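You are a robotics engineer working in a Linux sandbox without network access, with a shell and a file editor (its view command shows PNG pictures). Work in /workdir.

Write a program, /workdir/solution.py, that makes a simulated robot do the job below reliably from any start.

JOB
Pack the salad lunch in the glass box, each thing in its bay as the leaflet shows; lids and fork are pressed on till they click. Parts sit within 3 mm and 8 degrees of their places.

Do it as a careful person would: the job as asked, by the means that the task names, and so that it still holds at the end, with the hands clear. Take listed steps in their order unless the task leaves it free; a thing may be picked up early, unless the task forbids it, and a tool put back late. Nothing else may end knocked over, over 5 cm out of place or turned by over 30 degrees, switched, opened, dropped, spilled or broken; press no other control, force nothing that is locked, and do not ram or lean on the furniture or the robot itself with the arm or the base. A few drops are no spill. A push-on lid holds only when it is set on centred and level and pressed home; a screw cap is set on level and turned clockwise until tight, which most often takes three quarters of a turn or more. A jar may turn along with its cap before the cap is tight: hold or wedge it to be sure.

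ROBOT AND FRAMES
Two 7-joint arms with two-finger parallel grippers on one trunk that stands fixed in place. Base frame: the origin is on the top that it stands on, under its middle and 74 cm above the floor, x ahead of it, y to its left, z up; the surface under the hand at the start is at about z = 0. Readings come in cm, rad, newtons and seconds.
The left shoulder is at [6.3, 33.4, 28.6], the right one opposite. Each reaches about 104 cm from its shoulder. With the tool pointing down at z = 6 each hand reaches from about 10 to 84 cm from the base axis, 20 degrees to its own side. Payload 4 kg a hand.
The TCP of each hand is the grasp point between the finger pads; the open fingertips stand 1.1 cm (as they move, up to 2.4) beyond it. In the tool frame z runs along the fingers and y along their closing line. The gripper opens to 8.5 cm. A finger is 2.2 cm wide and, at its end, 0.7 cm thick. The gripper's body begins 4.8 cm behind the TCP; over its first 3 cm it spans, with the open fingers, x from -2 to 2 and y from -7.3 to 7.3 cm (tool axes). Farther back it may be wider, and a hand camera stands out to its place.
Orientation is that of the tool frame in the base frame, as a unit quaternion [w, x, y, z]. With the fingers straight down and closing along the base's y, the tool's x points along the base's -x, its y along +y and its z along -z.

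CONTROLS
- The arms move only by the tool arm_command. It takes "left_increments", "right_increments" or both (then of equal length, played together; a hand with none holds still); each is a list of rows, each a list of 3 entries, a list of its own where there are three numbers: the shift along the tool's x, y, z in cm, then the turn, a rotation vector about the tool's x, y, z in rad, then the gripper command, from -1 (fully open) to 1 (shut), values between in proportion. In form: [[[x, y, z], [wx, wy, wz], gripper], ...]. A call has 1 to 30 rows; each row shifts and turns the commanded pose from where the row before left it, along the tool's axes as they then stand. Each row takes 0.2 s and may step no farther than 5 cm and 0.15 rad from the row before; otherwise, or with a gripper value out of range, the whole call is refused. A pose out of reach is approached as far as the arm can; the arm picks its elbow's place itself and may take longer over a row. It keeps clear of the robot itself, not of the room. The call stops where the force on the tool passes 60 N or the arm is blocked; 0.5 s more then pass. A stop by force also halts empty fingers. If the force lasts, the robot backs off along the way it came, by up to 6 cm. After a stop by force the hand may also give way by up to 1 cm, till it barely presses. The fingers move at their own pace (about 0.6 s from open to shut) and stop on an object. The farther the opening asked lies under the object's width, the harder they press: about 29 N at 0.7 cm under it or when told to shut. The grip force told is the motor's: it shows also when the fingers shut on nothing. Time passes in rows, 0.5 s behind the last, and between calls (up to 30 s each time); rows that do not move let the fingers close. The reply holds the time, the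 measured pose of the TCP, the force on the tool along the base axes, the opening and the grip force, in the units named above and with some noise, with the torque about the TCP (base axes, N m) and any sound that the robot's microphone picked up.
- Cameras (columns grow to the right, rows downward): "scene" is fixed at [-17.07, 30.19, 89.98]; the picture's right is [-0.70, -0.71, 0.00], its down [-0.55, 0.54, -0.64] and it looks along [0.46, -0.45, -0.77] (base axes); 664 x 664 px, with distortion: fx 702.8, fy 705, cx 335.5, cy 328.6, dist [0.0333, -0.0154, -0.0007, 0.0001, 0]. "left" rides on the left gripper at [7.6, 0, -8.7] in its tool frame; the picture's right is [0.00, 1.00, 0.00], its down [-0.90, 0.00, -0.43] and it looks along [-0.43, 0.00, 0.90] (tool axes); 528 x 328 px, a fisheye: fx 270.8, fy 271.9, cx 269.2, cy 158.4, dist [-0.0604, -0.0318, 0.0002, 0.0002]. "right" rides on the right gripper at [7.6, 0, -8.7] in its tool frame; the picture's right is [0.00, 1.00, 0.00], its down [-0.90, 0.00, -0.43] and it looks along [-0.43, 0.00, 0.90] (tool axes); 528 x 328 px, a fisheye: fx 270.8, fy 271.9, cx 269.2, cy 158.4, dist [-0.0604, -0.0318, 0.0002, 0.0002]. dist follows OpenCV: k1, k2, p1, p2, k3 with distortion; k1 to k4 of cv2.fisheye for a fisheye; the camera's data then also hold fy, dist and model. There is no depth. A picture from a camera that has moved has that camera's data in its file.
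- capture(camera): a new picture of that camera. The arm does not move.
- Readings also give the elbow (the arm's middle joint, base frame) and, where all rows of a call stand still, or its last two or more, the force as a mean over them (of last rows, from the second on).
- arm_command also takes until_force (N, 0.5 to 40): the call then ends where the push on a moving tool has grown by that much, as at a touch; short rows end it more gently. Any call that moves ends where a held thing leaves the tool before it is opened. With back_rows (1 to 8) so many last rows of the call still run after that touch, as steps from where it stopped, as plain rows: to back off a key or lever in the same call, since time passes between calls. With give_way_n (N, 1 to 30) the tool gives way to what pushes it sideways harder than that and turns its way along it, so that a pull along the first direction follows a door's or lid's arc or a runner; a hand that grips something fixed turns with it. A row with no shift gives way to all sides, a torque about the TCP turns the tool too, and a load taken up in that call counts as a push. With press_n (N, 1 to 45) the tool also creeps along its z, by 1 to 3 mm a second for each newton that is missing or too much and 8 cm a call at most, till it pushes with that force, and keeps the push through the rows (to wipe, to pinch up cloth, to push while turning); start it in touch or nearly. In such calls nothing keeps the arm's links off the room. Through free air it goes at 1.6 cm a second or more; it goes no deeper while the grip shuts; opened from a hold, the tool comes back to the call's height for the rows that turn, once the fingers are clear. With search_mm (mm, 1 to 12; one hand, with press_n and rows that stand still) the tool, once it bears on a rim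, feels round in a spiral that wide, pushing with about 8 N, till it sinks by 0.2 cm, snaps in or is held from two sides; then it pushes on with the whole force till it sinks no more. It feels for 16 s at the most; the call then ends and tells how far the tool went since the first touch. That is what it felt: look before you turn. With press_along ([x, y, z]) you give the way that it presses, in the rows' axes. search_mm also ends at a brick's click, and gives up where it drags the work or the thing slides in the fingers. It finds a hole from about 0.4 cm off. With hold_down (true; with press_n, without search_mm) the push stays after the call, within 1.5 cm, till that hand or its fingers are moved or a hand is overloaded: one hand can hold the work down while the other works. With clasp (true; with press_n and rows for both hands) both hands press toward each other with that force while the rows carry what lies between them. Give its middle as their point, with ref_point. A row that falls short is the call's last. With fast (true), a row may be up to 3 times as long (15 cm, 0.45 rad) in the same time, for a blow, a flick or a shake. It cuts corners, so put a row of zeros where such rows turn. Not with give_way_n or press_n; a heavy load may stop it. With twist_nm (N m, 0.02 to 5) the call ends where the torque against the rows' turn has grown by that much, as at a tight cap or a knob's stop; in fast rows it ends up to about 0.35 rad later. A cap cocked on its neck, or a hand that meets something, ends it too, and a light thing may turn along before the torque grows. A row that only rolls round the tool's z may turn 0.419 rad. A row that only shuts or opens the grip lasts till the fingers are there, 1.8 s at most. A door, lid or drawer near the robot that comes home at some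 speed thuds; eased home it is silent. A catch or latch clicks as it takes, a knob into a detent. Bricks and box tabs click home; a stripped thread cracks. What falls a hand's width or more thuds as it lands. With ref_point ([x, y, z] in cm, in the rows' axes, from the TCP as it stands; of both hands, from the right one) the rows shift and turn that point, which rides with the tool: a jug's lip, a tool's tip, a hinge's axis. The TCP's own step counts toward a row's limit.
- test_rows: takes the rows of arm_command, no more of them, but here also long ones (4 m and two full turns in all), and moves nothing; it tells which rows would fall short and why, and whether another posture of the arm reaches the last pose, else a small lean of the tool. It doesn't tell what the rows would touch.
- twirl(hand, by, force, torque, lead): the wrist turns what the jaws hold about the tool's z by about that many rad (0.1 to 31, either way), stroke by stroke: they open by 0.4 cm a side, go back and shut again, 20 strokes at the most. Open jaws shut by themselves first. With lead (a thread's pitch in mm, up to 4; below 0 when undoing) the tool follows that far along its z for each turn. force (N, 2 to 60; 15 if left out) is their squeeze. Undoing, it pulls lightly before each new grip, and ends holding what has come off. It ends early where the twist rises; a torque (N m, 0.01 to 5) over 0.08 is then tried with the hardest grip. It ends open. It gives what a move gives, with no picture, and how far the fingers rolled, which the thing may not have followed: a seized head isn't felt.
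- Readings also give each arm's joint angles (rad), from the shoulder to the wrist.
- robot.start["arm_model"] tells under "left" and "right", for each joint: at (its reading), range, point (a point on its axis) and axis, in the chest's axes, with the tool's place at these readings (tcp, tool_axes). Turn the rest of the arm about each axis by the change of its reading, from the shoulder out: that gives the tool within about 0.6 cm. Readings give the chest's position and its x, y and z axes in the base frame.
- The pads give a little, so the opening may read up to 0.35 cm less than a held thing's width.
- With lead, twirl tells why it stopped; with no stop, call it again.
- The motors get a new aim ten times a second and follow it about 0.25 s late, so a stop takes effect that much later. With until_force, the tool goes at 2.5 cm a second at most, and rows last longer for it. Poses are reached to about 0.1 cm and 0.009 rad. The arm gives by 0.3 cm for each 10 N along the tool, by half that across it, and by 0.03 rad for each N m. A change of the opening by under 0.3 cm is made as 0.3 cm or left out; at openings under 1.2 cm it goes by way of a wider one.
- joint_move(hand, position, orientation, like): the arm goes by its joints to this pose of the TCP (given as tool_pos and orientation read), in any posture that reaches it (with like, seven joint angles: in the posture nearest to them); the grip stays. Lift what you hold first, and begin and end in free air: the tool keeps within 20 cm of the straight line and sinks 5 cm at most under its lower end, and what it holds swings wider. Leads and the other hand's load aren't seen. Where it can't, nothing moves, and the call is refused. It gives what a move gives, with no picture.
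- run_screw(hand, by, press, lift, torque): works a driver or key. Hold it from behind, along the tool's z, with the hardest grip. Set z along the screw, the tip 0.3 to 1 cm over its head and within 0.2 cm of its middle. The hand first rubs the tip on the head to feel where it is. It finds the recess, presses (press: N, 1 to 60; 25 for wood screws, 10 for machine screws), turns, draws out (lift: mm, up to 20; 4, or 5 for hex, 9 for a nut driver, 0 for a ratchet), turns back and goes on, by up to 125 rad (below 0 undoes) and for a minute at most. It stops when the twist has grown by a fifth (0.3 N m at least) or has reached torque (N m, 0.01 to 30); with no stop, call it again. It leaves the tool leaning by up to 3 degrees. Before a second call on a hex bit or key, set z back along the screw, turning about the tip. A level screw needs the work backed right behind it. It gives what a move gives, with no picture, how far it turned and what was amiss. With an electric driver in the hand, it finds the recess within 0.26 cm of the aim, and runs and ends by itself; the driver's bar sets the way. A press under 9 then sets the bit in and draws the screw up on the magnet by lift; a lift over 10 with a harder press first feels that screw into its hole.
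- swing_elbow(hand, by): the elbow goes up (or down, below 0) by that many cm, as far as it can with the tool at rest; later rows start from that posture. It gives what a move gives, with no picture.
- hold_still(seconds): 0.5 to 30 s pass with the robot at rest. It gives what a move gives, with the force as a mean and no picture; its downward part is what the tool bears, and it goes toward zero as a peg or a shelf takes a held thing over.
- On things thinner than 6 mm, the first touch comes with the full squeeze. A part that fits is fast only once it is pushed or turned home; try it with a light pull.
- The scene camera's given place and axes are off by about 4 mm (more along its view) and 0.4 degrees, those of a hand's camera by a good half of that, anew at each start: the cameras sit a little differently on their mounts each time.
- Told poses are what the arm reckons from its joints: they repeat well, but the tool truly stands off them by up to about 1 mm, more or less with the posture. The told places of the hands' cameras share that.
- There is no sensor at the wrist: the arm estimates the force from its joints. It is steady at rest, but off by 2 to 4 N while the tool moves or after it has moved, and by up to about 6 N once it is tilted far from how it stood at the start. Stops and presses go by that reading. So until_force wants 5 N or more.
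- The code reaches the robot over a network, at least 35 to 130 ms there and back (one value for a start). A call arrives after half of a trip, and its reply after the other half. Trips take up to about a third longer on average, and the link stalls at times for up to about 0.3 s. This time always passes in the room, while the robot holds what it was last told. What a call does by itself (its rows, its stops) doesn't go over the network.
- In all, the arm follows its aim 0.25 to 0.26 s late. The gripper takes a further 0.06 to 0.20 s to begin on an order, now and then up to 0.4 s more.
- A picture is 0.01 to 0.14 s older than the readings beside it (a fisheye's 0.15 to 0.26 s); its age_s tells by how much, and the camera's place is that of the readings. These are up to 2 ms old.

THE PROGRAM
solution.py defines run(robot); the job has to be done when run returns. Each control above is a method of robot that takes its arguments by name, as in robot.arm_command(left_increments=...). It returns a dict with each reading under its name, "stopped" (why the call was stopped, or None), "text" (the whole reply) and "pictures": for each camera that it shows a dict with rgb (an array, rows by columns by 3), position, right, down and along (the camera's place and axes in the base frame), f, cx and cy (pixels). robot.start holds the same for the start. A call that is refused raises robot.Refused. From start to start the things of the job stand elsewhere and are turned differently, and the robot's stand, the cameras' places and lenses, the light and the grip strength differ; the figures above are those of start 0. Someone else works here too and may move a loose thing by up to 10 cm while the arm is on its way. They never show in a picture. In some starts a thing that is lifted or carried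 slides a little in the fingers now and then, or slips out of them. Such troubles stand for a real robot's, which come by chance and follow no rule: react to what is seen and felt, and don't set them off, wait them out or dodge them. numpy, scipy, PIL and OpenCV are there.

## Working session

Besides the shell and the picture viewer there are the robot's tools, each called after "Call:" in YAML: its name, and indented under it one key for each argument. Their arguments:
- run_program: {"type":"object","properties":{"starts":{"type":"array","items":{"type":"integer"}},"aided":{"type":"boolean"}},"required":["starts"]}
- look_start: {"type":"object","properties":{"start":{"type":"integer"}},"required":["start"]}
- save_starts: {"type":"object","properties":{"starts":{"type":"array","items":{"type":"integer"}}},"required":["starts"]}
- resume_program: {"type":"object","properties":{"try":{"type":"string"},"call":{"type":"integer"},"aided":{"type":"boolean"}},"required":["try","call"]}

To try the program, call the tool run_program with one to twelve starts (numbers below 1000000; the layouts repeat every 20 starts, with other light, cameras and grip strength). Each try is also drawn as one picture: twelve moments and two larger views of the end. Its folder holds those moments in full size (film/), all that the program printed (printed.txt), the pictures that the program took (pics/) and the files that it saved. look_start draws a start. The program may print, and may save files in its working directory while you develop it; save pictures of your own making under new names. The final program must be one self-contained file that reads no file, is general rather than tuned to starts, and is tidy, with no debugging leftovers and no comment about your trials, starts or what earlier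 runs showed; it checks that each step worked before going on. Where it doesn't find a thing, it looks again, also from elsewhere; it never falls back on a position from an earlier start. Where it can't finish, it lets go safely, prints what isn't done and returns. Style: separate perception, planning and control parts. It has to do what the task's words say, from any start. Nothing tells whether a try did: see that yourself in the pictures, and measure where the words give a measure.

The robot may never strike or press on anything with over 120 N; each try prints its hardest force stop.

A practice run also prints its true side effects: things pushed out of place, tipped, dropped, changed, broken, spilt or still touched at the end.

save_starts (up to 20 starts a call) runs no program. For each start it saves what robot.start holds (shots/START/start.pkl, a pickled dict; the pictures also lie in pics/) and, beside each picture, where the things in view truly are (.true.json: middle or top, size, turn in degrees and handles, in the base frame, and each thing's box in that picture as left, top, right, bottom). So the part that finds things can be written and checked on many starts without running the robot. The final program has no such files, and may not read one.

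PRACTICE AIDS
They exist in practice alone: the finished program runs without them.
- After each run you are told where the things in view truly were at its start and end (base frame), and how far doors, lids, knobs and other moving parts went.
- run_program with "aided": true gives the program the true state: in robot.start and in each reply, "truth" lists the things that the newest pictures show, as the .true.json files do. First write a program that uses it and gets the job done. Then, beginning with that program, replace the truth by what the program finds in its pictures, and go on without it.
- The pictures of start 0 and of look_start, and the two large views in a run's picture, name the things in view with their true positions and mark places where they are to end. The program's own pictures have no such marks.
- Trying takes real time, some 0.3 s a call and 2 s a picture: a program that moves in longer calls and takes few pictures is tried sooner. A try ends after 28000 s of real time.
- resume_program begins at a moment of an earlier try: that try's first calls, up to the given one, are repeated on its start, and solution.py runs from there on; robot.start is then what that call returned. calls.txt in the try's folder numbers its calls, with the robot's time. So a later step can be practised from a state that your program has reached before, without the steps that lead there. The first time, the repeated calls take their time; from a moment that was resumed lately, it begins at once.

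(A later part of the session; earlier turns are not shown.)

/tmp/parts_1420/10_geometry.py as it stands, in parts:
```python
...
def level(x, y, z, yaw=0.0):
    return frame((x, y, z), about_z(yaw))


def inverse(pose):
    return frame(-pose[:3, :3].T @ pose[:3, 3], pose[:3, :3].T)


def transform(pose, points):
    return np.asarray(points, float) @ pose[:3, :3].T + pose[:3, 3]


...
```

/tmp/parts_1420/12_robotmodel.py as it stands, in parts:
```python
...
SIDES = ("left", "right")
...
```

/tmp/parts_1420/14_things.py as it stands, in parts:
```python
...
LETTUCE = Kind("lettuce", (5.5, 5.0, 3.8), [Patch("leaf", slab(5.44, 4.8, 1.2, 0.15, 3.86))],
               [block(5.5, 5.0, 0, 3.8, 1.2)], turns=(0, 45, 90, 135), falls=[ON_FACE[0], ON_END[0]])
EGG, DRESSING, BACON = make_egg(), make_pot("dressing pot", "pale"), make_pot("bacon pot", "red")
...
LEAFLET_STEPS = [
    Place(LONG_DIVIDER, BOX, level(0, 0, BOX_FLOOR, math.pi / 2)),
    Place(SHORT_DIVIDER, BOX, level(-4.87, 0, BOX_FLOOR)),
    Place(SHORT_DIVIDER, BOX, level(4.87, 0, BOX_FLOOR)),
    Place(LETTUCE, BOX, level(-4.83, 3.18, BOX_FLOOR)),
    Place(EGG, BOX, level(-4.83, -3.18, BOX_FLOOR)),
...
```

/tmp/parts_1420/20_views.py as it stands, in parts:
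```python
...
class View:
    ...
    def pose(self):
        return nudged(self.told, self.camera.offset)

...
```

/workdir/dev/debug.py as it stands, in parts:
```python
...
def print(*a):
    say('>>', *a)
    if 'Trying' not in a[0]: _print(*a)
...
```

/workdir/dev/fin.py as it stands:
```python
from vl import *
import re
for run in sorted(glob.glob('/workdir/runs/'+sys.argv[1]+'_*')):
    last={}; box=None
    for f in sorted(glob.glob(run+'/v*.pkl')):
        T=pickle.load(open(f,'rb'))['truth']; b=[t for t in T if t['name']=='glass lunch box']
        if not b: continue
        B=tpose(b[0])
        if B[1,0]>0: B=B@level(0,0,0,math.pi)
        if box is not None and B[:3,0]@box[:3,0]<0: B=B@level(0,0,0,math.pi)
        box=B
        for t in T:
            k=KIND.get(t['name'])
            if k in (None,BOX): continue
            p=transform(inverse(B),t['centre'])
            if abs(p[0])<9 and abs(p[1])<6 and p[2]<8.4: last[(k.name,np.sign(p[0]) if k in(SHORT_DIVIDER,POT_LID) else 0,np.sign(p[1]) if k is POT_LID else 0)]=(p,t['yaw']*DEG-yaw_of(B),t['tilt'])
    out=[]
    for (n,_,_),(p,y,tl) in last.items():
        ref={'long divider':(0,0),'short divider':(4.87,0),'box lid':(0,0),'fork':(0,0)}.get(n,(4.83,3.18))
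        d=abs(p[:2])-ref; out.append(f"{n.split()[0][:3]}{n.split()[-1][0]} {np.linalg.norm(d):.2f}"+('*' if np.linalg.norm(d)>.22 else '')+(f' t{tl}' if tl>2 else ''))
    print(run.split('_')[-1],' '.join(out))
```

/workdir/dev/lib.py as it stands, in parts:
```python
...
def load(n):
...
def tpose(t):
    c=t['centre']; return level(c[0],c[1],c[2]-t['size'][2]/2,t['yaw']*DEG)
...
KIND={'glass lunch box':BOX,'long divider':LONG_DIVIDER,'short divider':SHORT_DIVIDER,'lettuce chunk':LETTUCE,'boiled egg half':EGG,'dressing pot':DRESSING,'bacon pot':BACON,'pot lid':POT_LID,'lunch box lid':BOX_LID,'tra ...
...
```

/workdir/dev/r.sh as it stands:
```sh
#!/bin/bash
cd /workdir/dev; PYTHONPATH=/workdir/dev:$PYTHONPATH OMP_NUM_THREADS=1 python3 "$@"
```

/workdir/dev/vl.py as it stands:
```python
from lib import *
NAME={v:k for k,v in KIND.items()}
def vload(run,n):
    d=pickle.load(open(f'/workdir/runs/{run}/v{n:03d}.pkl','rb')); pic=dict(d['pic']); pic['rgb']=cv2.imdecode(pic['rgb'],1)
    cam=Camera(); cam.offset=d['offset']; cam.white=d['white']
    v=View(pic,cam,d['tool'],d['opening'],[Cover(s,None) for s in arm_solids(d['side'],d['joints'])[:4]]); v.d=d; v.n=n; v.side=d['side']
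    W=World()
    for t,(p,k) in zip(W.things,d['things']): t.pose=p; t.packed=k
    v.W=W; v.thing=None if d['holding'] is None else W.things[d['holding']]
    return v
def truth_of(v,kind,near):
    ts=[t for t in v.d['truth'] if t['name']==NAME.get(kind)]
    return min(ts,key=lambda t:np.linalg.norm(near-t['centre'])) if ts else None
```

Call:
run_program:
  starts: [44,45,46,47,48,49,50,51,52,53]
  aided: true

```text
start 44: the program ran to its end; ended at 3863 s after 2219 calls; force stops 0; side effects: none; picture: runs/034_start44/film.png
truly, at the start (base frame, cm): glass lunch box middle [23.2, 6.8, 3.2], turned -165.0 degrees; long divider middle [33.4, 44.2, 3.6], turned 9.0 degrees; short divider middle [34.3, 38.9, 3.6], turned 9.0 degrees; short divider middle [35.2, 33.7, 3.6], turned 9.0 degrees; lettuce chunk middle [43.7, 19.1, 2.6], turned -140.0 degrees; boiled egg half middle [38.8, 27.4, 2.3], turned 24.0 degrees; dressing pot middle [37.8, -4.0, 2.1], turned 25.0 degrees; bacon pot middle [25.2, -6.0, 2.3], turned -163.0 degrees; pot lid middle [8.6, -21.4, 0.6], turned -29.0 degrees; pot lid middle [23.1, -34.6, 1.8], turned -90.0 degrees; lunch box lid middle [38.7, -29.6, 2.6], turned 77.0 degrees; travel fork middle [24.1, 36.8, 1.7], turned -78.0 degrees; lunch leaflet middle [59.5, 7.0, 13.3], turned -87.0 degrees; prep board middle [31.9, -23.0, 0.6], turned -90.0 degrees; prep board middle [33.2, 33.5, 1.1], turned -81.0 degrees
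truly, at the end (base frame, cm): glass lunch box middle [23.2, 6.8, 3.2], turned -165.0 degrees; long divider middle [23.2, 6.8, 3.1], turned -75.0 degrees; short divider middle [18.5, 5.5, 3.1], turned 15.0 degrees; short divider middle [27.9, 8.0, 3.1], turned 15.0 degrees; lettuce chunk middle [28.6, 4.9, 2.6], turned -166.0 degrees; boiled egg half middle [27.0, 11.1, 1.8], turned -166.0 degrees; dressing pot middle [27.1, -14.4, 2.9], turned 41.0 degrees; bacon pot middle [17.7, 8.5, 2.4], turned 9.0 degrees; pot lid middle [27.1, -14.5, 4.5], turned 20.0 degrees; pot lid middle [23.1, -34.6, 1.8], turned -90.0 degrees; lunch box lid middle [38.7, -29.6, 2.6], turned 77.0 degrees; travel fork middle [24.1, 36.8, 1.7], turned -78.0 degrees; prep board middle [33.2, 33.5, 1.1], turned -80.0 degrees
Giving up, since the pot lid does not go into its place. Not packed: pot lid, pot lid, box lid, fork.

start 45: the program ran to its end; ended at 1058 s after 544 calls; force stops 0; side effects: none; picture: runs/034_start45/film.png
truly, at the start (base frame, cm): glass lunch box middle [29.5, 5.1, 3.2], turned -180.0 degrees; long divider middle [31.7, 40.6, 3.6], turned -8.0 degrees; short divider middle [30.9, 35.4, 3.6], turned -8.0 degrees; short divider middle [30.2, 30.1, 3.6], turned -8.0 degrees; lettuce chunk middle [26.7, 24.7, 3.1], turned 179.0 degrees; boiled egg half middle [18.7, 21.4, 2.3], turned 98.0 degrees; dressing pot middle [18.1, -11.0, 2.9], turned -90.0 degrees; bacon pot middle [18.1, -18.5, 2.9], turned -90.0 degrees; pot lid middle [18.1, -26.4, 1.8], turned -90.0 degrees; pot lid middle [18.1, -34.6, 1.8], turned -90.0 degrees; lunch box lid middle [34.5, -31.0, 2.6], turned 12.0 degrees; travel fork middle [20.6, 36.5, 1.7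], turned -96.0 degrees; lunch leaflet middle [54.0, 2.8, 13.3], turned -89.0 degrees; prep board middle [28.2, 30.5, 1.1], turned -98.0 degrees; prep board middle [26.9, -23.0, 0.6], turned -90.0 degrees
truly, at the end (base frame, cm): glass lunch box middle [29.5, 5.1, 3.2], turned -180.0 degrees; long divider middle [29.5, 5.0, 3.1], turned -90.0 degrees; boiled egg half middle [34.2, 8.3, 1.8], turned -179.0 degrees; bacon pot middle [24.7, 8.2, 2.4], turned -31.0 degrees; pot lid middle [24.7, 8.2, 3.9], turned 2.0 degrees; lunch box lid middle [29.5, 5.1, 7.1], turned -180.0 degrees; travel fork middle [29.5, 5.1, 8.2], turned -180.0 degrees
The lunch is packed.

start 46: the program ran to its end; ended at 1232 s after 598 calls; force stops 0; side effects: none; picture: runs/034_start46/film.png
truly, at the start (base frame, cm): glass lunch box middle [27.1, -0.2, 3.2], turned -93.0 degrees; long divider middle [36.8, 39.5, 3.6], turned -5.0 degrees; short divider middle [36.3, 34.2, 3.6], turned -5.0 degrees; short divider middle [35.9, 28.9, 3.6], turned -5.0 degrees; lettuce chunk middle [42.8, 12.8, 2.7], turned -173.0 degrees; boiled egg half middle [38.8, 21.9, 2.3], turned -103.0 degrees; dressing pot middle [23.1, -16.0, 2.9], turned -90.0 degrees; bacon pot middle [23.1, -23.5, 2.9], turned -90.0 degrees; pot lid middle [18.8, -30.7, 1.5], turned -59.0 degrees; pot lid middle [23.1, -39.6, 1.8], turned -90.0 degrees; lunch box lid middle [36.7, -28.0, 2.6], turned -90.0 degrees; travel fork middle [25.9, 34.8, 1.7], turned -93.0 degrees; lunch leaflet middle [58.8, -3.1, 13.3], turned -90.0 degrees; prep board middle [31.9, -28.0, 0.6], turned -90.0 degrees; prep board middle [33.9, 29.2, 1.1], turned -95.0 degrees
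truly, at the end (base frame, cm): glass lunch box middle [27.1, -0.2, 3.2], turned -93.0 degrees; short divider middle [27.3, 4.6, 3.1], turned -94.0 degrees; lettuce chunk middle [30.4, 4.4, 2.6], turned -94.0 degrees; bacon pot middle [23.7, -4.8, 2.4], turned -102.0 degrees; pot lid middle [23.7, -4.8, 3.9], turned -172.0 degrees; lunch box lid middle [27.1, -0.2, 7.1], turned -93.0 degrees; travel fork middle [27.1, -0.2, 8.2], turned -93.0 degrees
The lunch is packed.

start 47: the program ran to its end; ended at 1217 s after 606 calls; force stops 0; side effects: none; picture: runs/034_start47/film.png
truly, at the start (base frame, cm): glass lunch box middle [29.1, -9.4, 3.2], turned 9.0 degrees; long divider middle [33.9, 28.5, 3.6], turned 0.0 degrees; short divider middle [33.9, 23.2, 3.6], turned 0.0 degrees; short divider middle [33.9, 17.9, 3.6], turned 0.0 degrees; lettuce chunk middle [37.5, 6.2, 3.1], turned -108.0 degrees; boiled egg half middle [26.0, 2.7, 1.8], turned 125.0 degrees; dressing pot middle [41.8, -26.3, 2.9], turned -178.0 degrees; bacon pot middle [25.8, -32.8, 2.9], turned 69.0 degrees; pot lid middle [16.5, -40.1, 0.6], turned -47.0 degrees; pot lid middle [23.1, -49.6, 1.8], turned -90.0 degrees; lunch box lid middle [39.2, -48.1, 2.6], turned 151.0 degrees; travel fork middle [23.1, 32.6, 1.7], turned 74.0 degrees; lunch leaflet middle [58.5, -5.5, 13.3], turned -86.0 degrees; prep board middle [31.9, -38.0, 0.6], turned -90.0 degrees; prep board middle [31.9, 18.0, 1.1], turned -90.0 degrees
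truly, at the end (base frame, cm): glass lunch box middle [29.1, -9.4, 3.2], turned 9.0 degrees; short divider middle [24.4, -10.2, 3.1], turned -171.0 degrees; dressing pot middle [25.0, -13.5, 2.4], turned 136.0 degrees; pot lid middle [25.0, -13.5, 3.9], turned -28.0 degrees; lunch box lid middle [29.1, -9.4, 7.1], turned -171.0 degrees; travel fork middle [29.1, -9.4, 8.2], turned -171.0 degrees; prep board middle [31.9, -38.0, 0.6], turned -90.0 degrees
The lunch is packed.

start 48: the program ran to its end; ended at 1014 s after 505 calls; force stops 0; side effects: none; picture: runs/034_start48/film.png
truly, at the start (base frame, cm): glass lunch box middle [23.5, 13.3, 3.2], turned -10.0 degrees; long divider middle [33.9, 48.5, 3.6], turned 0.0 degrees; short divider middle [33.9, 43.2, 3.6], turned 0.0 degrees; short divider middle [33.9, 37.9, 3.6], turned 0.0 degrees; lettuce chunk middle [44.5, 34.1, 2.8], turned -20.0 degrees; boiled egg half middle [29.7, 30.2, 2.3], turned 86.0 degrees; dressing pot middle [42.7, -1.3, 2.3], turned -23.0 degrees; bacon pot middle [31.9, -8.2, 2.9], turned 160.0 degrees; pot lid middle [23.3, -18.3, 1.8], turned -97.0 degrees; pot lid middle [22.7, -28.9, 1.8], turned -93.0 degrees; lunch box lid middle [42.4, -21.6, 2.6], turned -180.0 degrees; travel fork middle [23.5, 42.8, 1.7], turned -88.0 degrees; lunch leaflet middle [58.5, 8.3, 13.3], turned -90.0 degrees; prep board middle [32.1, -17.8, 0.6], turned -93.0 degrees; prep board middle [31.9, 38.0, 1.1], turned -90.0 degrees
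truly, at the end (base frame, cm): glass lunch box middle [23.5, 13.3, 3.2], turned -10.0 degrees; long divider middle [23.4, 13.3, 3.1], turned -100.0 degrees; lettuce chunk middle [19.2, 17.2, 2.6], turned -11.0 degrees; boiled egg half middle [18.1, 10.9, 1.8], turned -10.0 degrees; dressing pot middle [28.8, 15.6, 2.4], turned -132.0 degrees; pot lid middle [28.8, 15.6, 3.9], turned -26.0 degrees; lunch box lid middle [23.5, 13.3, 7.1], turned 170.0 degrees; travel fork middle [23.5, 13.3, 8.2], turned -10.0 degrees; prep board middle [31.9, 38.0, 1.1], turned -90.0 degrees
The lunch is packed.

start 49: the program ran to its end; ended at 1363 s after 659 calls; force stops 0; side effects: none; picture: runs/034_start49/film.png
truly, at the start (base frame, cm): glass lunch box middle [29.4, -8.2, 3.2], turned -171.0 degrees; long divider middle [34.4, 28.8, 3.6], turned -2.0 degrees; short divider middle [34.2, 23.5, 3.6], turned -2.0 degrees; short divider middle [34.1, 18.2, 3.6], turned -2.0 degrees; lettuce chunk middle [44.8, 13.3, 2.7], turned -84.0 degrees; boiled egg half middle [23.1, 7.2, 2.3], turned 73.0 degrees; dressing pot middle [23.6, -21.6, 2.4], turned 123.0 degrees; bacon pot middle [23.1, -33.5, 2.9], turned -90.0 degrees; pot lid middle [19.0, -42.2, 1.6], turned 82.0 degrees; pot lid middle [23.1, -49.6, 1.8], turned -90.0 degrees; lunch box lid middle [39.9, -46.4, 2.6], turned -125.0 degrees; travel fork middle [23.8, 23.5, 1.7], turned -90.0 degrees; lunch leaflet middle [59.4, -2.1, 13.3], turned -91.0 degrees; prep board middle [31.9, -38.0, 0.6], turned -90.0 degrees; prep board middle [32.1, 18.4, 1.1], turned -92.0 degrees
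truly, at the end (base frame, cm): glass lunch box middle [29.4, -8.2, 3.2], turned -171.0 degrees; long divider middle [29.4, -8.2, 3.1], turned -81.0 degrees; short divider middle [24.6, -9.0, 3.1], turned -170.0 degrees; lettuce chunk middle [34.7, -10.6, 2.6], turned -171.0 degrees; boiled egg half middle [33.7, -4.3, 1.8], turned -170.0 degrees; dressing pot middle [25.2, -12.0, 2.4], turned 133.0 degrees; bacon pot middle [24.2, -5.9, 2.4], turned -84.0 degrees; pot lid middle [25.2, -12.0, 3.9], turned 143.0 degrees; pot lid middle [24.2, -5.9, 3.9], turned 68.0 degrees; lunch box lid middle [29.4, -8.2, 7.1], turned -170.0 degrees; travel fork middle [29.4, -8.2, 8.2], turned -170.0 degrees; prep board middle [31.9, -38.0, 0.6], turned -90.0 degrees
The lunch is packed.

start 50: the program ran to its end; ended at 1064 s after 523 calls; force stops 0; side effects: none; picture: runs/034_start50/film.png
truly, at the start (base frame, cm): glass lunch box middle [32.4, 0.4, 3.2], turned 7.0 degrees; long divider middle [33.9, 38.5, 3.6], turned 0.0 degrees; short divider middle [33.9, 33.2, 3.6], turned 0.0 degrees; short divider middle [33.9, 27.9, 3.6], turned 0.0 degrees; lettuce chunk middle [40.2, 22.7, 3.1], turned -113.0 degrees; boiled egg half middle [26.4, 17.4, 2.3], turned 73.0 degrees; dressing pot middle [23.1, -16.0, 2.9], turned -90.0 degrees; bacon pot middle [43.0, -14.0, 2.9], turned 134.0 degrees; pot lid middle [15.3, -25.3, 0.6], turned -171.0 degrees; pot lid middle [23.1, -39.6, 1.8], turned -90.0 degrees; lunch box lid middle [38.2, -37.7, 2.6], turned -84.0 degrees; travel fork middle [23.0, 24.7, 1.7], turned 177.0 degrees; lunch leaflet middle [59.2, 4.0, 13.3], turned -93.0 degrees; prep board middle [31.9, -28.0, 0.6], turned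 -90.0 degrees; prep board middle [31.9, 28.0, 1.1], turned -90.0 degrees
truly, at the end (base frame, cm): glass lunch box middle [32.4, 0.4, 3.2], turned 7.0 degrees; long divider middle [32.4, 0.4, 3.1], turned -83.0 degrees; boiled egg half middle [36.7, 4.2, 1.8], turned -174.0 degrees; bacon pot middle [27.1, 2.9, 2.4], turned -43.0 degrees; pot lid middle [27.1, 2.9, 3.9], turned 69.0 degrees; lunch box lid middle [32.4, 0.4, 7.1], turned 7.0 degrees; travel fork middle [32.4, 0.4, 8.2], turned -173.0 degrees
The lunch is packed.

start 51: the program ran to its end; ended at 1188 s after 584 calls; force stops 0; side effects: none; picture: runs/034_start51/film.png
truly, at the start (base frame, cm): glass lunch box middle [32.8, 11.0, 3.2], turned 13.0 degrees; long divider middle [33.9, 48.5, 3.6], turned 0.0 degrees; short divider middle [33.9, 43.2, 3.6], turned 0.0 degrees; short divider middle [33.9, 37.9, 3.6], turned 0.0 degrees; lettuce chunk middle [45.1, 31.7, 2.7], turned 164.0 degrees; boiled egg half middle [29.9, 32.2, 2.3], turned 163.0 degrees; dressing pot middle [23.1, -6.0, 2.9], turned -90.0 degrees; bacon pot middle [33.1, 0.4, 2.1], turned -27.0 degrees; pot lid middle [15.4, -20.5, 0.6], turned 102.0 degrees; pot lid middle [23.1, -29.6, 1.8], turned -90.0 degrees; lunch box lid middle [43.5, -23.1, 2.6], turned -158.0 degrees; travel fork middle [22.8, 47.5, 1.7], turned -78.0 degrees; lunch leaflet middle [60.0, 11.6, 13.3], turned -89.0 degrees; prep board middle [31.9, -18.0, 0.6], turned -90.0 degrees; prep board middle [31.9, 38.0, 1.1], turned -90.0 degrees
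truly, at the end (base frame, cm): glass lunch box middle [32.8, 11.0, 3.2], turned 13.0 degrees; long divider middle [32.8, 11.0, 3.1], turned -76.0 degrees; short divider middle [28.1, 9.8, 3.1], turned 13.0 degrees; lettuce chunk middle [38.3, 9.0, 2.6], turned -167.0 degrees; dressing pot middle [28.8, 6.7, 2.4], turned -30.0 degrees; bacon pot middle [27.4, 12.9, 2.4], turned -46.0 degrees; pot lid middle [28.8, 6.7, 3.9], turned -132.0 degrees; lunch box lid middle [32.8, 11.0, 7.1], turned 13.0 degrees; travel fork middle [32.8, 11.0, 8.2], turned -167.0 degrees; prep board middle [31.9, 38.0, 1.1], turned -90.0 degrees
The lunch is packed.

start 52: the program ran to its end; ended at 1051 s after 515 calls; force stops 0; side effects: none; picture: runs/034_start52/film.png
truly, at the start (base frame, cm): glass lunch box middle [22.8, 12.9, 3.2], turned -178.0 degrees; long divider middle [34.8, 47.7, 3.6], turned -2.0 degrees; short divider middle [34.6, 42.4, 3.6], turned -2.0 degrees; short divider middle [34.4, 37.1, 3.6], turned -2.0 degrees; lettuce chunk middle [43.0, 25.7, 3.1], turned 42.0 degrees; boiled egg half middle [24.8, 27.1, 2.3], turned -99.0 degrees; dressing pot middle [40.8, -1.3, 2.3], turned -20.0 degrees; bacon pot middle [22.7, -13.6, 2.9], turned -90.0 degrees; pot lid middle [7.6, -21.6, 0.6], turned 157.0 degrees; pot lid middle [22.7, -29.7, 1.8], turned -90.0 degrees; lunch box lid middle [38.1, -19.3, 2.6], turned 88.0 degrees; travel fork middle [24.2, 42.4, 1.7], turned -90.0 degrees; lunch leaflet middle [60.0, 12.7, 13.3], turned -90.0 degrees; prep board middle [31.5, -18.1, 0.6], turned -90.0 degrees; prep board middle [32.4, 37.3, 1.1], turned -92.0 degrees
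truly, at the end (base frame, cm): glass lunch box middle [22.8, 12.9, 3.2], turned -178.0 degrees; lettuce chunk middle [27.7, 9.9, 2.6], turned -178.0 degrees; dressing pot middle [18.1, 9.4, 2.4], turned 89.0 degrees; lunch box lid middle [22.8, 12.9, 7.1], turned -178.0 degrees; travel fork middle [22.8, 12.9, 8.2], turned -178.0 degrees; prep board middle [32.4, 37.3, 1.1], turned -92.0 degrees
The lunch is packed.

start 53: the program ran to its end; ended at 1141 s after 575 calls; force stops 0; side effects: none; picture: runs/034_start53/film.png
truly, at the start (base frame, cm): glass lunch box middle [26.0, -4.4, 3.2], turned 0.0 degrees; long divider middle [28.2, 40.7, 3.6], turned 11.0 degrees; short divider middle [29.2, 35.5, 3.6], turned 11.0 degrees; short divider middle [30.2, 30.3, 3.6], turned 11.0 degrees; lettuce chunk middle [38.6, 20.7, 3.1], turned -51.0 degrees; boiled egg half middle [27.2, 25.4, 2.3], turned 15.0 degrees; dressing pot middle [19.7, -17.8, 2.9], turned -76.0 degrees; bacon pot middle [17.9, -24.5, 2.9], turned -89.0 degrees; pot lid middle [18.0, -32.4, 1.8], turned -89.0 degrees; pot lid middle [18.1, -40.6, 1.8], turned -89.0 degrees; lunch box lid middle [31.5, -28.8, 2.6], turned -89.0 degrees; travel fork middle [19.0, 33.1, 1.7], turned -77.0 degrees; lunch leaflet middle [54.2, 2.4, 13.3], turned -89.0 degrees; prep board middle [26.7, -28.9, 0.6], turned -89.0 degrees; prep board middle [28.2, 30.0, 1.1], turned -79.0 degrees
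truly, at the end (base frame, cm): glass lunch box middle [26.0, -4.4, 3.2], turned 0.0 degrees; long divider middle [26.0, -4.3, 3.1], turned -90.0 degrees; boiled egg half middle [21.2, -7.6, 1.8], turned -1.0 degrees; bacon pot middle [30.8, -7.6, 2.4], turned -98.0 degrees; pot lid middle [30.8, -7.6, 3.9], turned -82.0 degrees; lunch box lid middle [26.0, -4.4, 7.1], turned 180.0 degrees; travel fork middle [26.0, -4.4, 8.2], turned 0.0 degrees
The lunch is packed.
```

```bash
cd /workdir/dev; ./r.sh fin.py 034; grep -hE ">>|blocked" ../runs/034_start4[5-9]/log.txt ../runs/034_start5*/log.txt | grep -v packed | sed 's/>> Trying again, since//' | cut -c1-90; echo; awk '/plan pot lid/{f=1} f' ../runs/034_start44/log.txt | grep -vE "follow" | sed 's/>> Trying again, since//; s/cost.*lean/lean/' | cut -c1-140 | head -60
```

```text
start44 lond 0.00 shod 0.06 shod 0.04 letl 0.12 egge 0.05 drep 0.13 bacp 0.12 potl 0.13
start45 lond 0.10 shod 0.07 shod 0.10 letl 0.09 egge 0.13 drep 0.07 bacp 0.09 potl 0.07 potl 0.09 boxl 0.00 forf 0.00
start46 lond 0.10 shod 0.08 shod 0.06 letl 0.14 egge 0.11 drep 0.22* bacp 0.06 potl 0.22* potl 0.06 boxl 0.00 forf 0.00
start47 lond 0.00 shod 0.11 shod 0.12 letl 0.09 egge 0.03 drep 0.27* bacp 0.19 potl 0.27* potl 0.19 boxl 0.00 forf 0.00
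start48 lond 0.10 shod 0.05 shod 0.05 letl 0.12 egge 0.14 drep 0.01 bacp 0.07 potl 0.01 potl 0.07 boxl 0.00 forf 0.00
start49 lond 0.00 shod 0.06 shod 0.04 letl 0.04 egge 0.03 drep 0.12 bacp 0.11 potl 0.12 potl 0.11 boxl 0.00 forf 0.00
start50 lond 0.00 shod 0.03 shod 0.07 letl 0.07 egge 0.12 drep 0.05 bacp 0.14 potl 0.05 potl 0.14 boxl 0.00 forf 0.00
start51 lond 0.00 shod 0.06 shod 0.11 letl 0.08 egge 0.02 drep 0.12 bacp 0.11 potl 0.12 potl 0.11 boxl 0.00 forf 0.00
start52 lond 0.00 shod 0.07 shod 0.07 letl 0.04 egge 0.13 drep 0.15 bacp 0.06 potl 0.15 potl 0.06 boxl 0.00 forf 0.00
start53 lond 0.10 shod 0.12 shod 0.03 letl 0.13 egge 0.04 drep 0.07 bacp 0.04 potl 0.07 potl 0.04 boxl 0.00 forf 0.00
#382  a move was refused: it found no way there; nothing moved.
#250  the dressing pot has moved.
#258  the dressing pot is not where it was.
#354  the fingers missed the pot lid.
#460  the arm stopped: stopped (left hand): the held thing left the tool; the commanded po
#126  the arm stopped: stopped in row 6 (left hand): the held thing left the tool; the com
#383  the arm stopped: stopped in row 6 (left hand): the held thing left the tool; the com
#579  the box lid has moved.
#219  the egg has moved.
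#227  the egg is not where it was.
#380  the pot lid has moved.
#390  the pot lid is not where it was.
#331  the arm stopped: stopped (left hand): the held thing left the tool; the commanded po
#363  a move was refused: it found no way there; nothing moved.

#399 plan pot lid left  w4.9 final lean 8/8 open 6.9/5.6 3.7s
#408   grip True 4.92 30.7 last look 77 (0.52, 82) err [ 0.01  0.09 -0.05] y0 t0/0
#417     touch [0.02 0.05 0.72] z 5.95
#417   let go off [0.02 0.05 0.12] 4.92 31.0
#427 measure pot lid True [79, 80] (0.65, 48) [19.26  2.69  3.85] err [-0.04  0.09 -0.15] y0 t0/0
#431   ! arm_command heard: snap
#431     touch [0.   0.01 0.54] z 6.91
#435   press False [19.29  2.55  6.83]
#444 measure pot lid True [81, 82] (0.7, 50) [19.28  2.68  3.9 ] err [-0.12  0.08 -0.1 ] y0 t0/0
#448     touch [ 0.   -0.03  0.51] z 6.93
#452   press False [19.33  2.53  6.83]
#461 measure pot lid True [83, 84] (0.68, 60) [19.32  2.67  4.09] err [-0.08  0.07  0.09] y-0 t26/0
#467 measure pot lid True [83, 84, 85, 86] (0.74, 102) [19.31  2.69  3.9 ] err [-0.09  0.09 -0.1 ] y-0 t0/0
#467 plan pot lid left  w4.9 stage [ 26.  -12.    1.2] t0 lean 0/0 open 5.8/5.6 8.9s
#475   grip True 4.92 30.7 last look 87 (0.22, 19) err [-0.09  0.09 -0.1 ] y-0 t0/0
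#484     touch [ 0.09 -0.19  0.42] z 3.40
#484   let go off [ 0.1  -0.21 -0.18] 4.88 28.6
#494 measure lettuce True [89, 90] (0.57, 137) [28.56  4.95  2.6 ] err [-0.04  0.05 -0.  ] y0 t0/0
#494 search pot lid True [89, 90] [ 26.05 -12.32   4.36] err [-0.15 -0.12 -0.14] y-0 t0/0
#501 measure egg True [91, 92] (0.85, 175) [26.96 11.12  1.8 ] err [-0.04  0.02 -0.  ] y1 t0/0
#508 measure dressing pot False [93, 94] (0.28, 105) [19.17  2.69  2.4 ] err [-7.03 14.89 -0.5 ] y0 t0/0
#508 measure dressing pot False [94] (0.3, 52) [19.17  2.69  2.4 ] err [-7.03 14.89 -0.5 ] y0 t0/0
#508 search dressing pot False [94]  err [-7.03 14.89 -0.5 ] y0 t0/0
#538 search dressing pot True [100, 101, 102] [ 53.75 -14.59   2.09] err [27.55 -2.39 -0.81] y0 t86/0
#538  the dressing pot is not where it was.
#538 plan dressing pot None 4.7s
#546 measure dressing pot False [103, 104] (0.28, 81) [ 53.75 -14.59   2.09] err [27.55 -2.39 -0.81] y0 t86/0
#546 measure dressing pot False [104] (0.3, 24) [ 53.75 -14.59   2.09] err [27.55 -2.39 -0.81] y0 t86/0
#546 search dressing pot False [104]  err [27.55 -2.39 -0.81] y0 t86/0
#576 search dressing pot False [110, 111, 112]  err [27.55 -2.39 -0.81] y0 t86/0
#598 search dressing pot False [116, 117, 118]  err [27.55 -2.39 -0.81] y0 t86/0
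#598  the dressing pot is not where it was.
#628 search dressing pot False [124, 125, 126]  
#650 search dressing pot False [130, 131, 132]  
#650  the dressing pot is not to be found.
#680 search dressing pot True [138, 139, 140] [ 53.54 -14.56   2.09] err [27.34 -2.36 -0.81] y0 t86/0
#691 measure dressing pot False [141, 142] (0.24, 22) [ 53.54 -14.56   2.09] err [27.34 -2.36 -0.81] y0 t86/0
#691 measure dressing pot False [142] (0.22, 36) [ 53.54 -14.56   2.09] err [27.34 -2.36 -0.81] y0 t86/0
#691 search dressing pot False [142]  err [27.34 -2.36 -0.81] y0 t86/0
#721 search dressing pot False [148, 149, 150]  err [27.34 -2.36 -0.81] y0 t86/0
#743 search dressing pot False [154, 155, 156]  err [27.34 -2.36 -0.81] y0 t86/0
#743  the dressing pot is not where it was.
#773 search dressing pot False [162, 163, 164]  
#795 search dressing pot False [168, 169, 170]  
#795  the dressing pot is not to be found.
#825 search dressing pot False [176, 177, 178]  
#847 search dressing pot False [182, 183, 184]  
#847  the dressing pot is not to be found.
#877 search dressing pot False [190, 191, 192]  
#899 search dressing pot False [196, 197, 198]  
#899  the dressing pot is not to be found.
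#929 search dressing pot False [204, 205, 206]  
#951 search dressing pot False [210, 211, 212]  
#951  the dressing pot is not to be found.
#981 search dressing pot True [218, 219, 220] [ 19.29 -54.49   4.28] err [ -6.91 -42.29   1.38] y-0 t45/0
#990 measure dressing pot False [221, 222] (0.18, 90) [ 19.29 -54.49   4.28] err [ -6.91 -42.29   1.38] y-0 t45/0
#990 measure dressing pot False [222] (0.19, 45) [ 19.29 -54.49   4.28] err [ -6.91 -42.29   1.38] y-0 t45/0
#990 search dressing pot True [222] [ 32.23 -54.53   8.19] err [  6.03 -42.33   5.29] y-0 t38/0
#990  the dressing pot is not where it was.
#997 measure dressing pot False [223, 224] (0.2, 78) [ 32.23 -54.53   8.19] err [  6.03 -42.33   5.29] y-0 t38/0
```

```bash
cd /workdir/dev; for r in ../runs/029* ../runs/03[014]*; do echo -n "${r##*start}:$(grep -c 'heard: snap' $r/log.txt) "; done; echo; cat ../runs/029*/log.txt ../runs/03[014]*/log.txt | grep -o "heard.*" | sort | uniq -c; awk '/plan dressing/{f=1} /plan box lid/{f=0} f' ../runs/034_start47/log.txt | sed 's/>> Trying again, since//; s/cost.*lean/lean/' | cut -c1-140 | head -50
```

```text
23:4 27:4 30:4 31:1 32:4 33:4 34:1 35:4 38:4 39:4 31:4 34:4 40:4 41:4 42:4 43:4 0:4 1:4 10:4 11:0 5:4 6:4 8:4 9:4 44:1 45:4 46:4 47:4 48:4 49:4 50:4 51:4 52:4 53:4 
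    123 heard: snap
     19 heard: thud
#341 plan dressing pot right  w4.3 final lean 0/0 open 6.3/5.0 2.6s
#349   grip True 4.29 37.0 last look 67 (0.79, 135) err [ 0.12 -0.09 -0.  ] y0 t0/0
#355   follow glass box True [68] (0.79, 135) err [ 0.15 -0.03 -0.05] y0 t0/0
#358     touch [ 0.01 -0.    0.6 ] z 4.71
#358   let go off [ 0.01 -0.    0.  ] 4.29 36.5
#368 measure dressing pot True [69, 70] (0.79, 198) [ 25.05 -13.37   2.4 ] err [ 0.15  0.03 -0.  ] y0 t0/0
#375 measure bacon pot True [71, 72] (0.66, 199) [ 25.92 -32.89   2.9 ] err [ 0.12 -0.09 -0.  ] y0 t0/0
#375 plan bacon pot right  w4.3 final lean 10/10 open 6.3/5.0 3.4s
#383   grip True 4.29 36.8 last look 73 (0.61, 135) err [ 0.19 -0.12 -0.  ] y0 t0/0
#389   follow glass box True [74] (0.61, 202) err [ 0.11 -0.04 -0.05] y1 t0/0
#392     touch [-0.01  0.    0.61] z 4.78
#392   let go off [-0.02  0.01  0.01] 4.29 36.6
#402 measure bacon pot True [75, 76] (0.75, 198) [23.91 -7.01  2.4 ] err [ 0.11  0.09 -0.  ] y0 t0/0
#409 measure pot lid True [77, 78] (0.61, 110) [ 16.66 -40.28   0.55] err [ 0.16 -0.18 -0.05] y-0 t0/0
#409 plan pot lid right  w4.9 stage [ 34.  -28.    1.2] t0 lean 24/24 open 6.9/5.6 2.0s
#417   grip True 4.92 36.4 last look 79 (0.43, 78) err [ 0.23 -0.16 -0.05] y-0 t0/0
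#423   follow glass box True [80] (0.32, 40) err [ 0.13  0.   -0.05] y1 t0/0
#426     touch [0.04 0.03 0.61] z 3.79
#426   let go off [0.04 0.03 0.01] 4.92 37.0
#436 measure pot lid True [81, 82] (0.8, 113) [ 34.12 -27.83   1.75] err [ 0.12 -0.03 -0.05] y-0 t0/0
#436 plan pot lid right  w4.9 final lean 8/8 open 6.9/5.6 3.9s
#444   grip True 4.96 36.9 last look 83 (0.79, 81) err [ 0.14 -0.02 -0.05] y-0 t0/0
#450   follow glass box True [84] (0.58, 186) err [ 0.13  0.03 -0.05] y0 t0/0
#453     touch [0.03 0.01 0.74] z 5.93
#453   let go off [0.03 0.01 0.14] 4.96 36.6
#463 measure pot lid True [85, 86] (0.8, 72) [ 25.17 -13.51   3.85] err [ 0.17 -0.01 -0.15] y-0 t0/0
#467     touch [0.01 0.01 0.55] z 6.92
#469   ! arm_command heard: snap
#469   press True [ 25.2  -13.45   6.79]
#478 measure pot lid True [87, 88] (0.7, 74) [ 25.12 -13.44   3.85] err [ 0.12  0.06 -0.05] y-0 t0/0
#485 measure pot lid True [89, 90] (0.81, 112) [ 23.23 -49.71   1.75] err [ 0.13 -0.11 -0.05] y-0 t0/0
#485 plan pot lid right  w4.9 final lean 8/8 open 6.9/5.6 2.1s
#493   grip True 4.88 36.5 last look 91 (0.77, 80) err [ 0.1  -0.21 -0.05] y-0 t0/0
#499   follow glass box True [92] (0.36, 107) err [ 0.13  0.02 -0.05] y1 t0/0
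#502     touch [-0.03  0.01  0.74] z 5.89
#502   let go off [-0.03  0.01  0.14] 4.88 36.4
#503   ! arm_command heard: snap
#512 measure pot lid True [93, 94] (0.76, 50) [23.92 -7.17  3.85] err [ 0.12  0.03 -0.15] y-0 t0/0
#519 measure box lid True [95, 96] (0.89, 200) [ 39.34 -48.2    2.55] err [ 0.14 -0.1  -0.05] y0 t0/0
```

```bash
cd /workdir/dev; cat > fin2.py <<'E'
from vl import *
S={}
for run in sorted(sum((glob.glob('/workdir/runs/'+a+'_*') for a in sys.argv[1:]),[])):
    first={};last={}
    for f in sorted(glob.glob(run+'/v*.pkl')):
        d=pickle.load(open(f,'rb')); T=d['truth']; b=[t for t in T if t['name']=='glass lunch box']
        if not b or d['things'][2][0] is None: continue
        B=tpose(b[0])
        if B[:3,0]@d['things'][2][0][:3,0]<0: B=B@level(0,0,0,math.pi)
        for t in T:
            k=KIND.get(t['name'])
            if k not in (LETTUCE,EGG,DRESSING,BACON): continue
            pl=[p for p in LEAFLET_STEPS if p.kind is k][0]; p=transform(inverse(B),t['centre']); o=(p-pl.pose[:3,3])[:2]
            if np.linalg.norm(o)<.6 and p[2]<2.7:
                e=(o,B[:2,:2]@o,d['side']); first.setdefault(k.name,e); last[k.name]=e
    for n in last: S.setdefault(n,[]).append((first[n],last[n]))
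for n,L in S.items():
    for side in SIDES:
        M=[x for x in L if x[0][2]==side]
        if len(M)<3: continue
        a,b,c,d=(np.array([x[i][j] for x in M]) for i in(0,1) for j in(0,1))
        print(n[:6],side,len(M),'set box',a.mean(0).round(2),'base',b.mean(0).round(2),'sd',b.std(0).round(2),'| drift box',(c-a).mean(0).round(2),'base',(d-b).mean(0).round(2),'sd',(d-b).std(0).round(2),'| rms',np.sqrt((c**2).sum(1).mean()).round(2))
E
./r.sh fin2.py 029 030 031 034
```

```text
lettuc left 28 set box [0.02 0.02] base [-0.02 -0.03] sd [0.07 0.09] | drift box [-0.01 -0.02] base [0.   0.01] sd [0.05 0.06] | rms 0.09
lettuc right 5 set box [-0.01 -0.  ] base [0.01 0.  ] sd [0.05 0.04] | drift box [-0.   -0.02] base [-0.    0.02] sd [0.   0.04] | rms 0.07
egg left 14 set box [0.01 0.02] base [ 0.02 -0.  ] sd [0.06 0.07] | drift box [-0. -0.] base [-0.01 -0.01] sd [0.05 0.03] | rms 0.09
egg right 19 set box [0.02 0.04] base [-0.02 -0.04] sd [0.08 0.09] | drift box [-0.02 -0.01] base [0.02 0.02] sd [0.05 0.05] | rms 0.11
dressi left 22 set box [ 0.06 -0.02] base [-0.03 -0.01] sd [0.09 0.09] | drift box [-0.03  0.01] base [ 0.   -0.03] sd [0.06 0.07] | rms 0.13
dressi right 11 set box [-0.02  0.07] base [ 0.05 -0.02] sd [0.07 0.08] | drift box [-0.02  0.  ] base [-0.02  0.  ] sd [0.09 0.07] | rms 0.16
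bacon  left 16 set box [ 0.02 -0.01] base [ 0.   -0.02] sd [0.06 0.06] | drift box [-0.    0.04] base [ 0.01 -0.01] sd [0.06 0.08] | rms 0.1
bacon  right 17 set box [0.04 0.01] base [-0.02 -0.02] sd [0.08 0.09] | drift box [-0.03  0.01] base [0.02 0.02] sd [0.09 0.09] | rms 0.14
```

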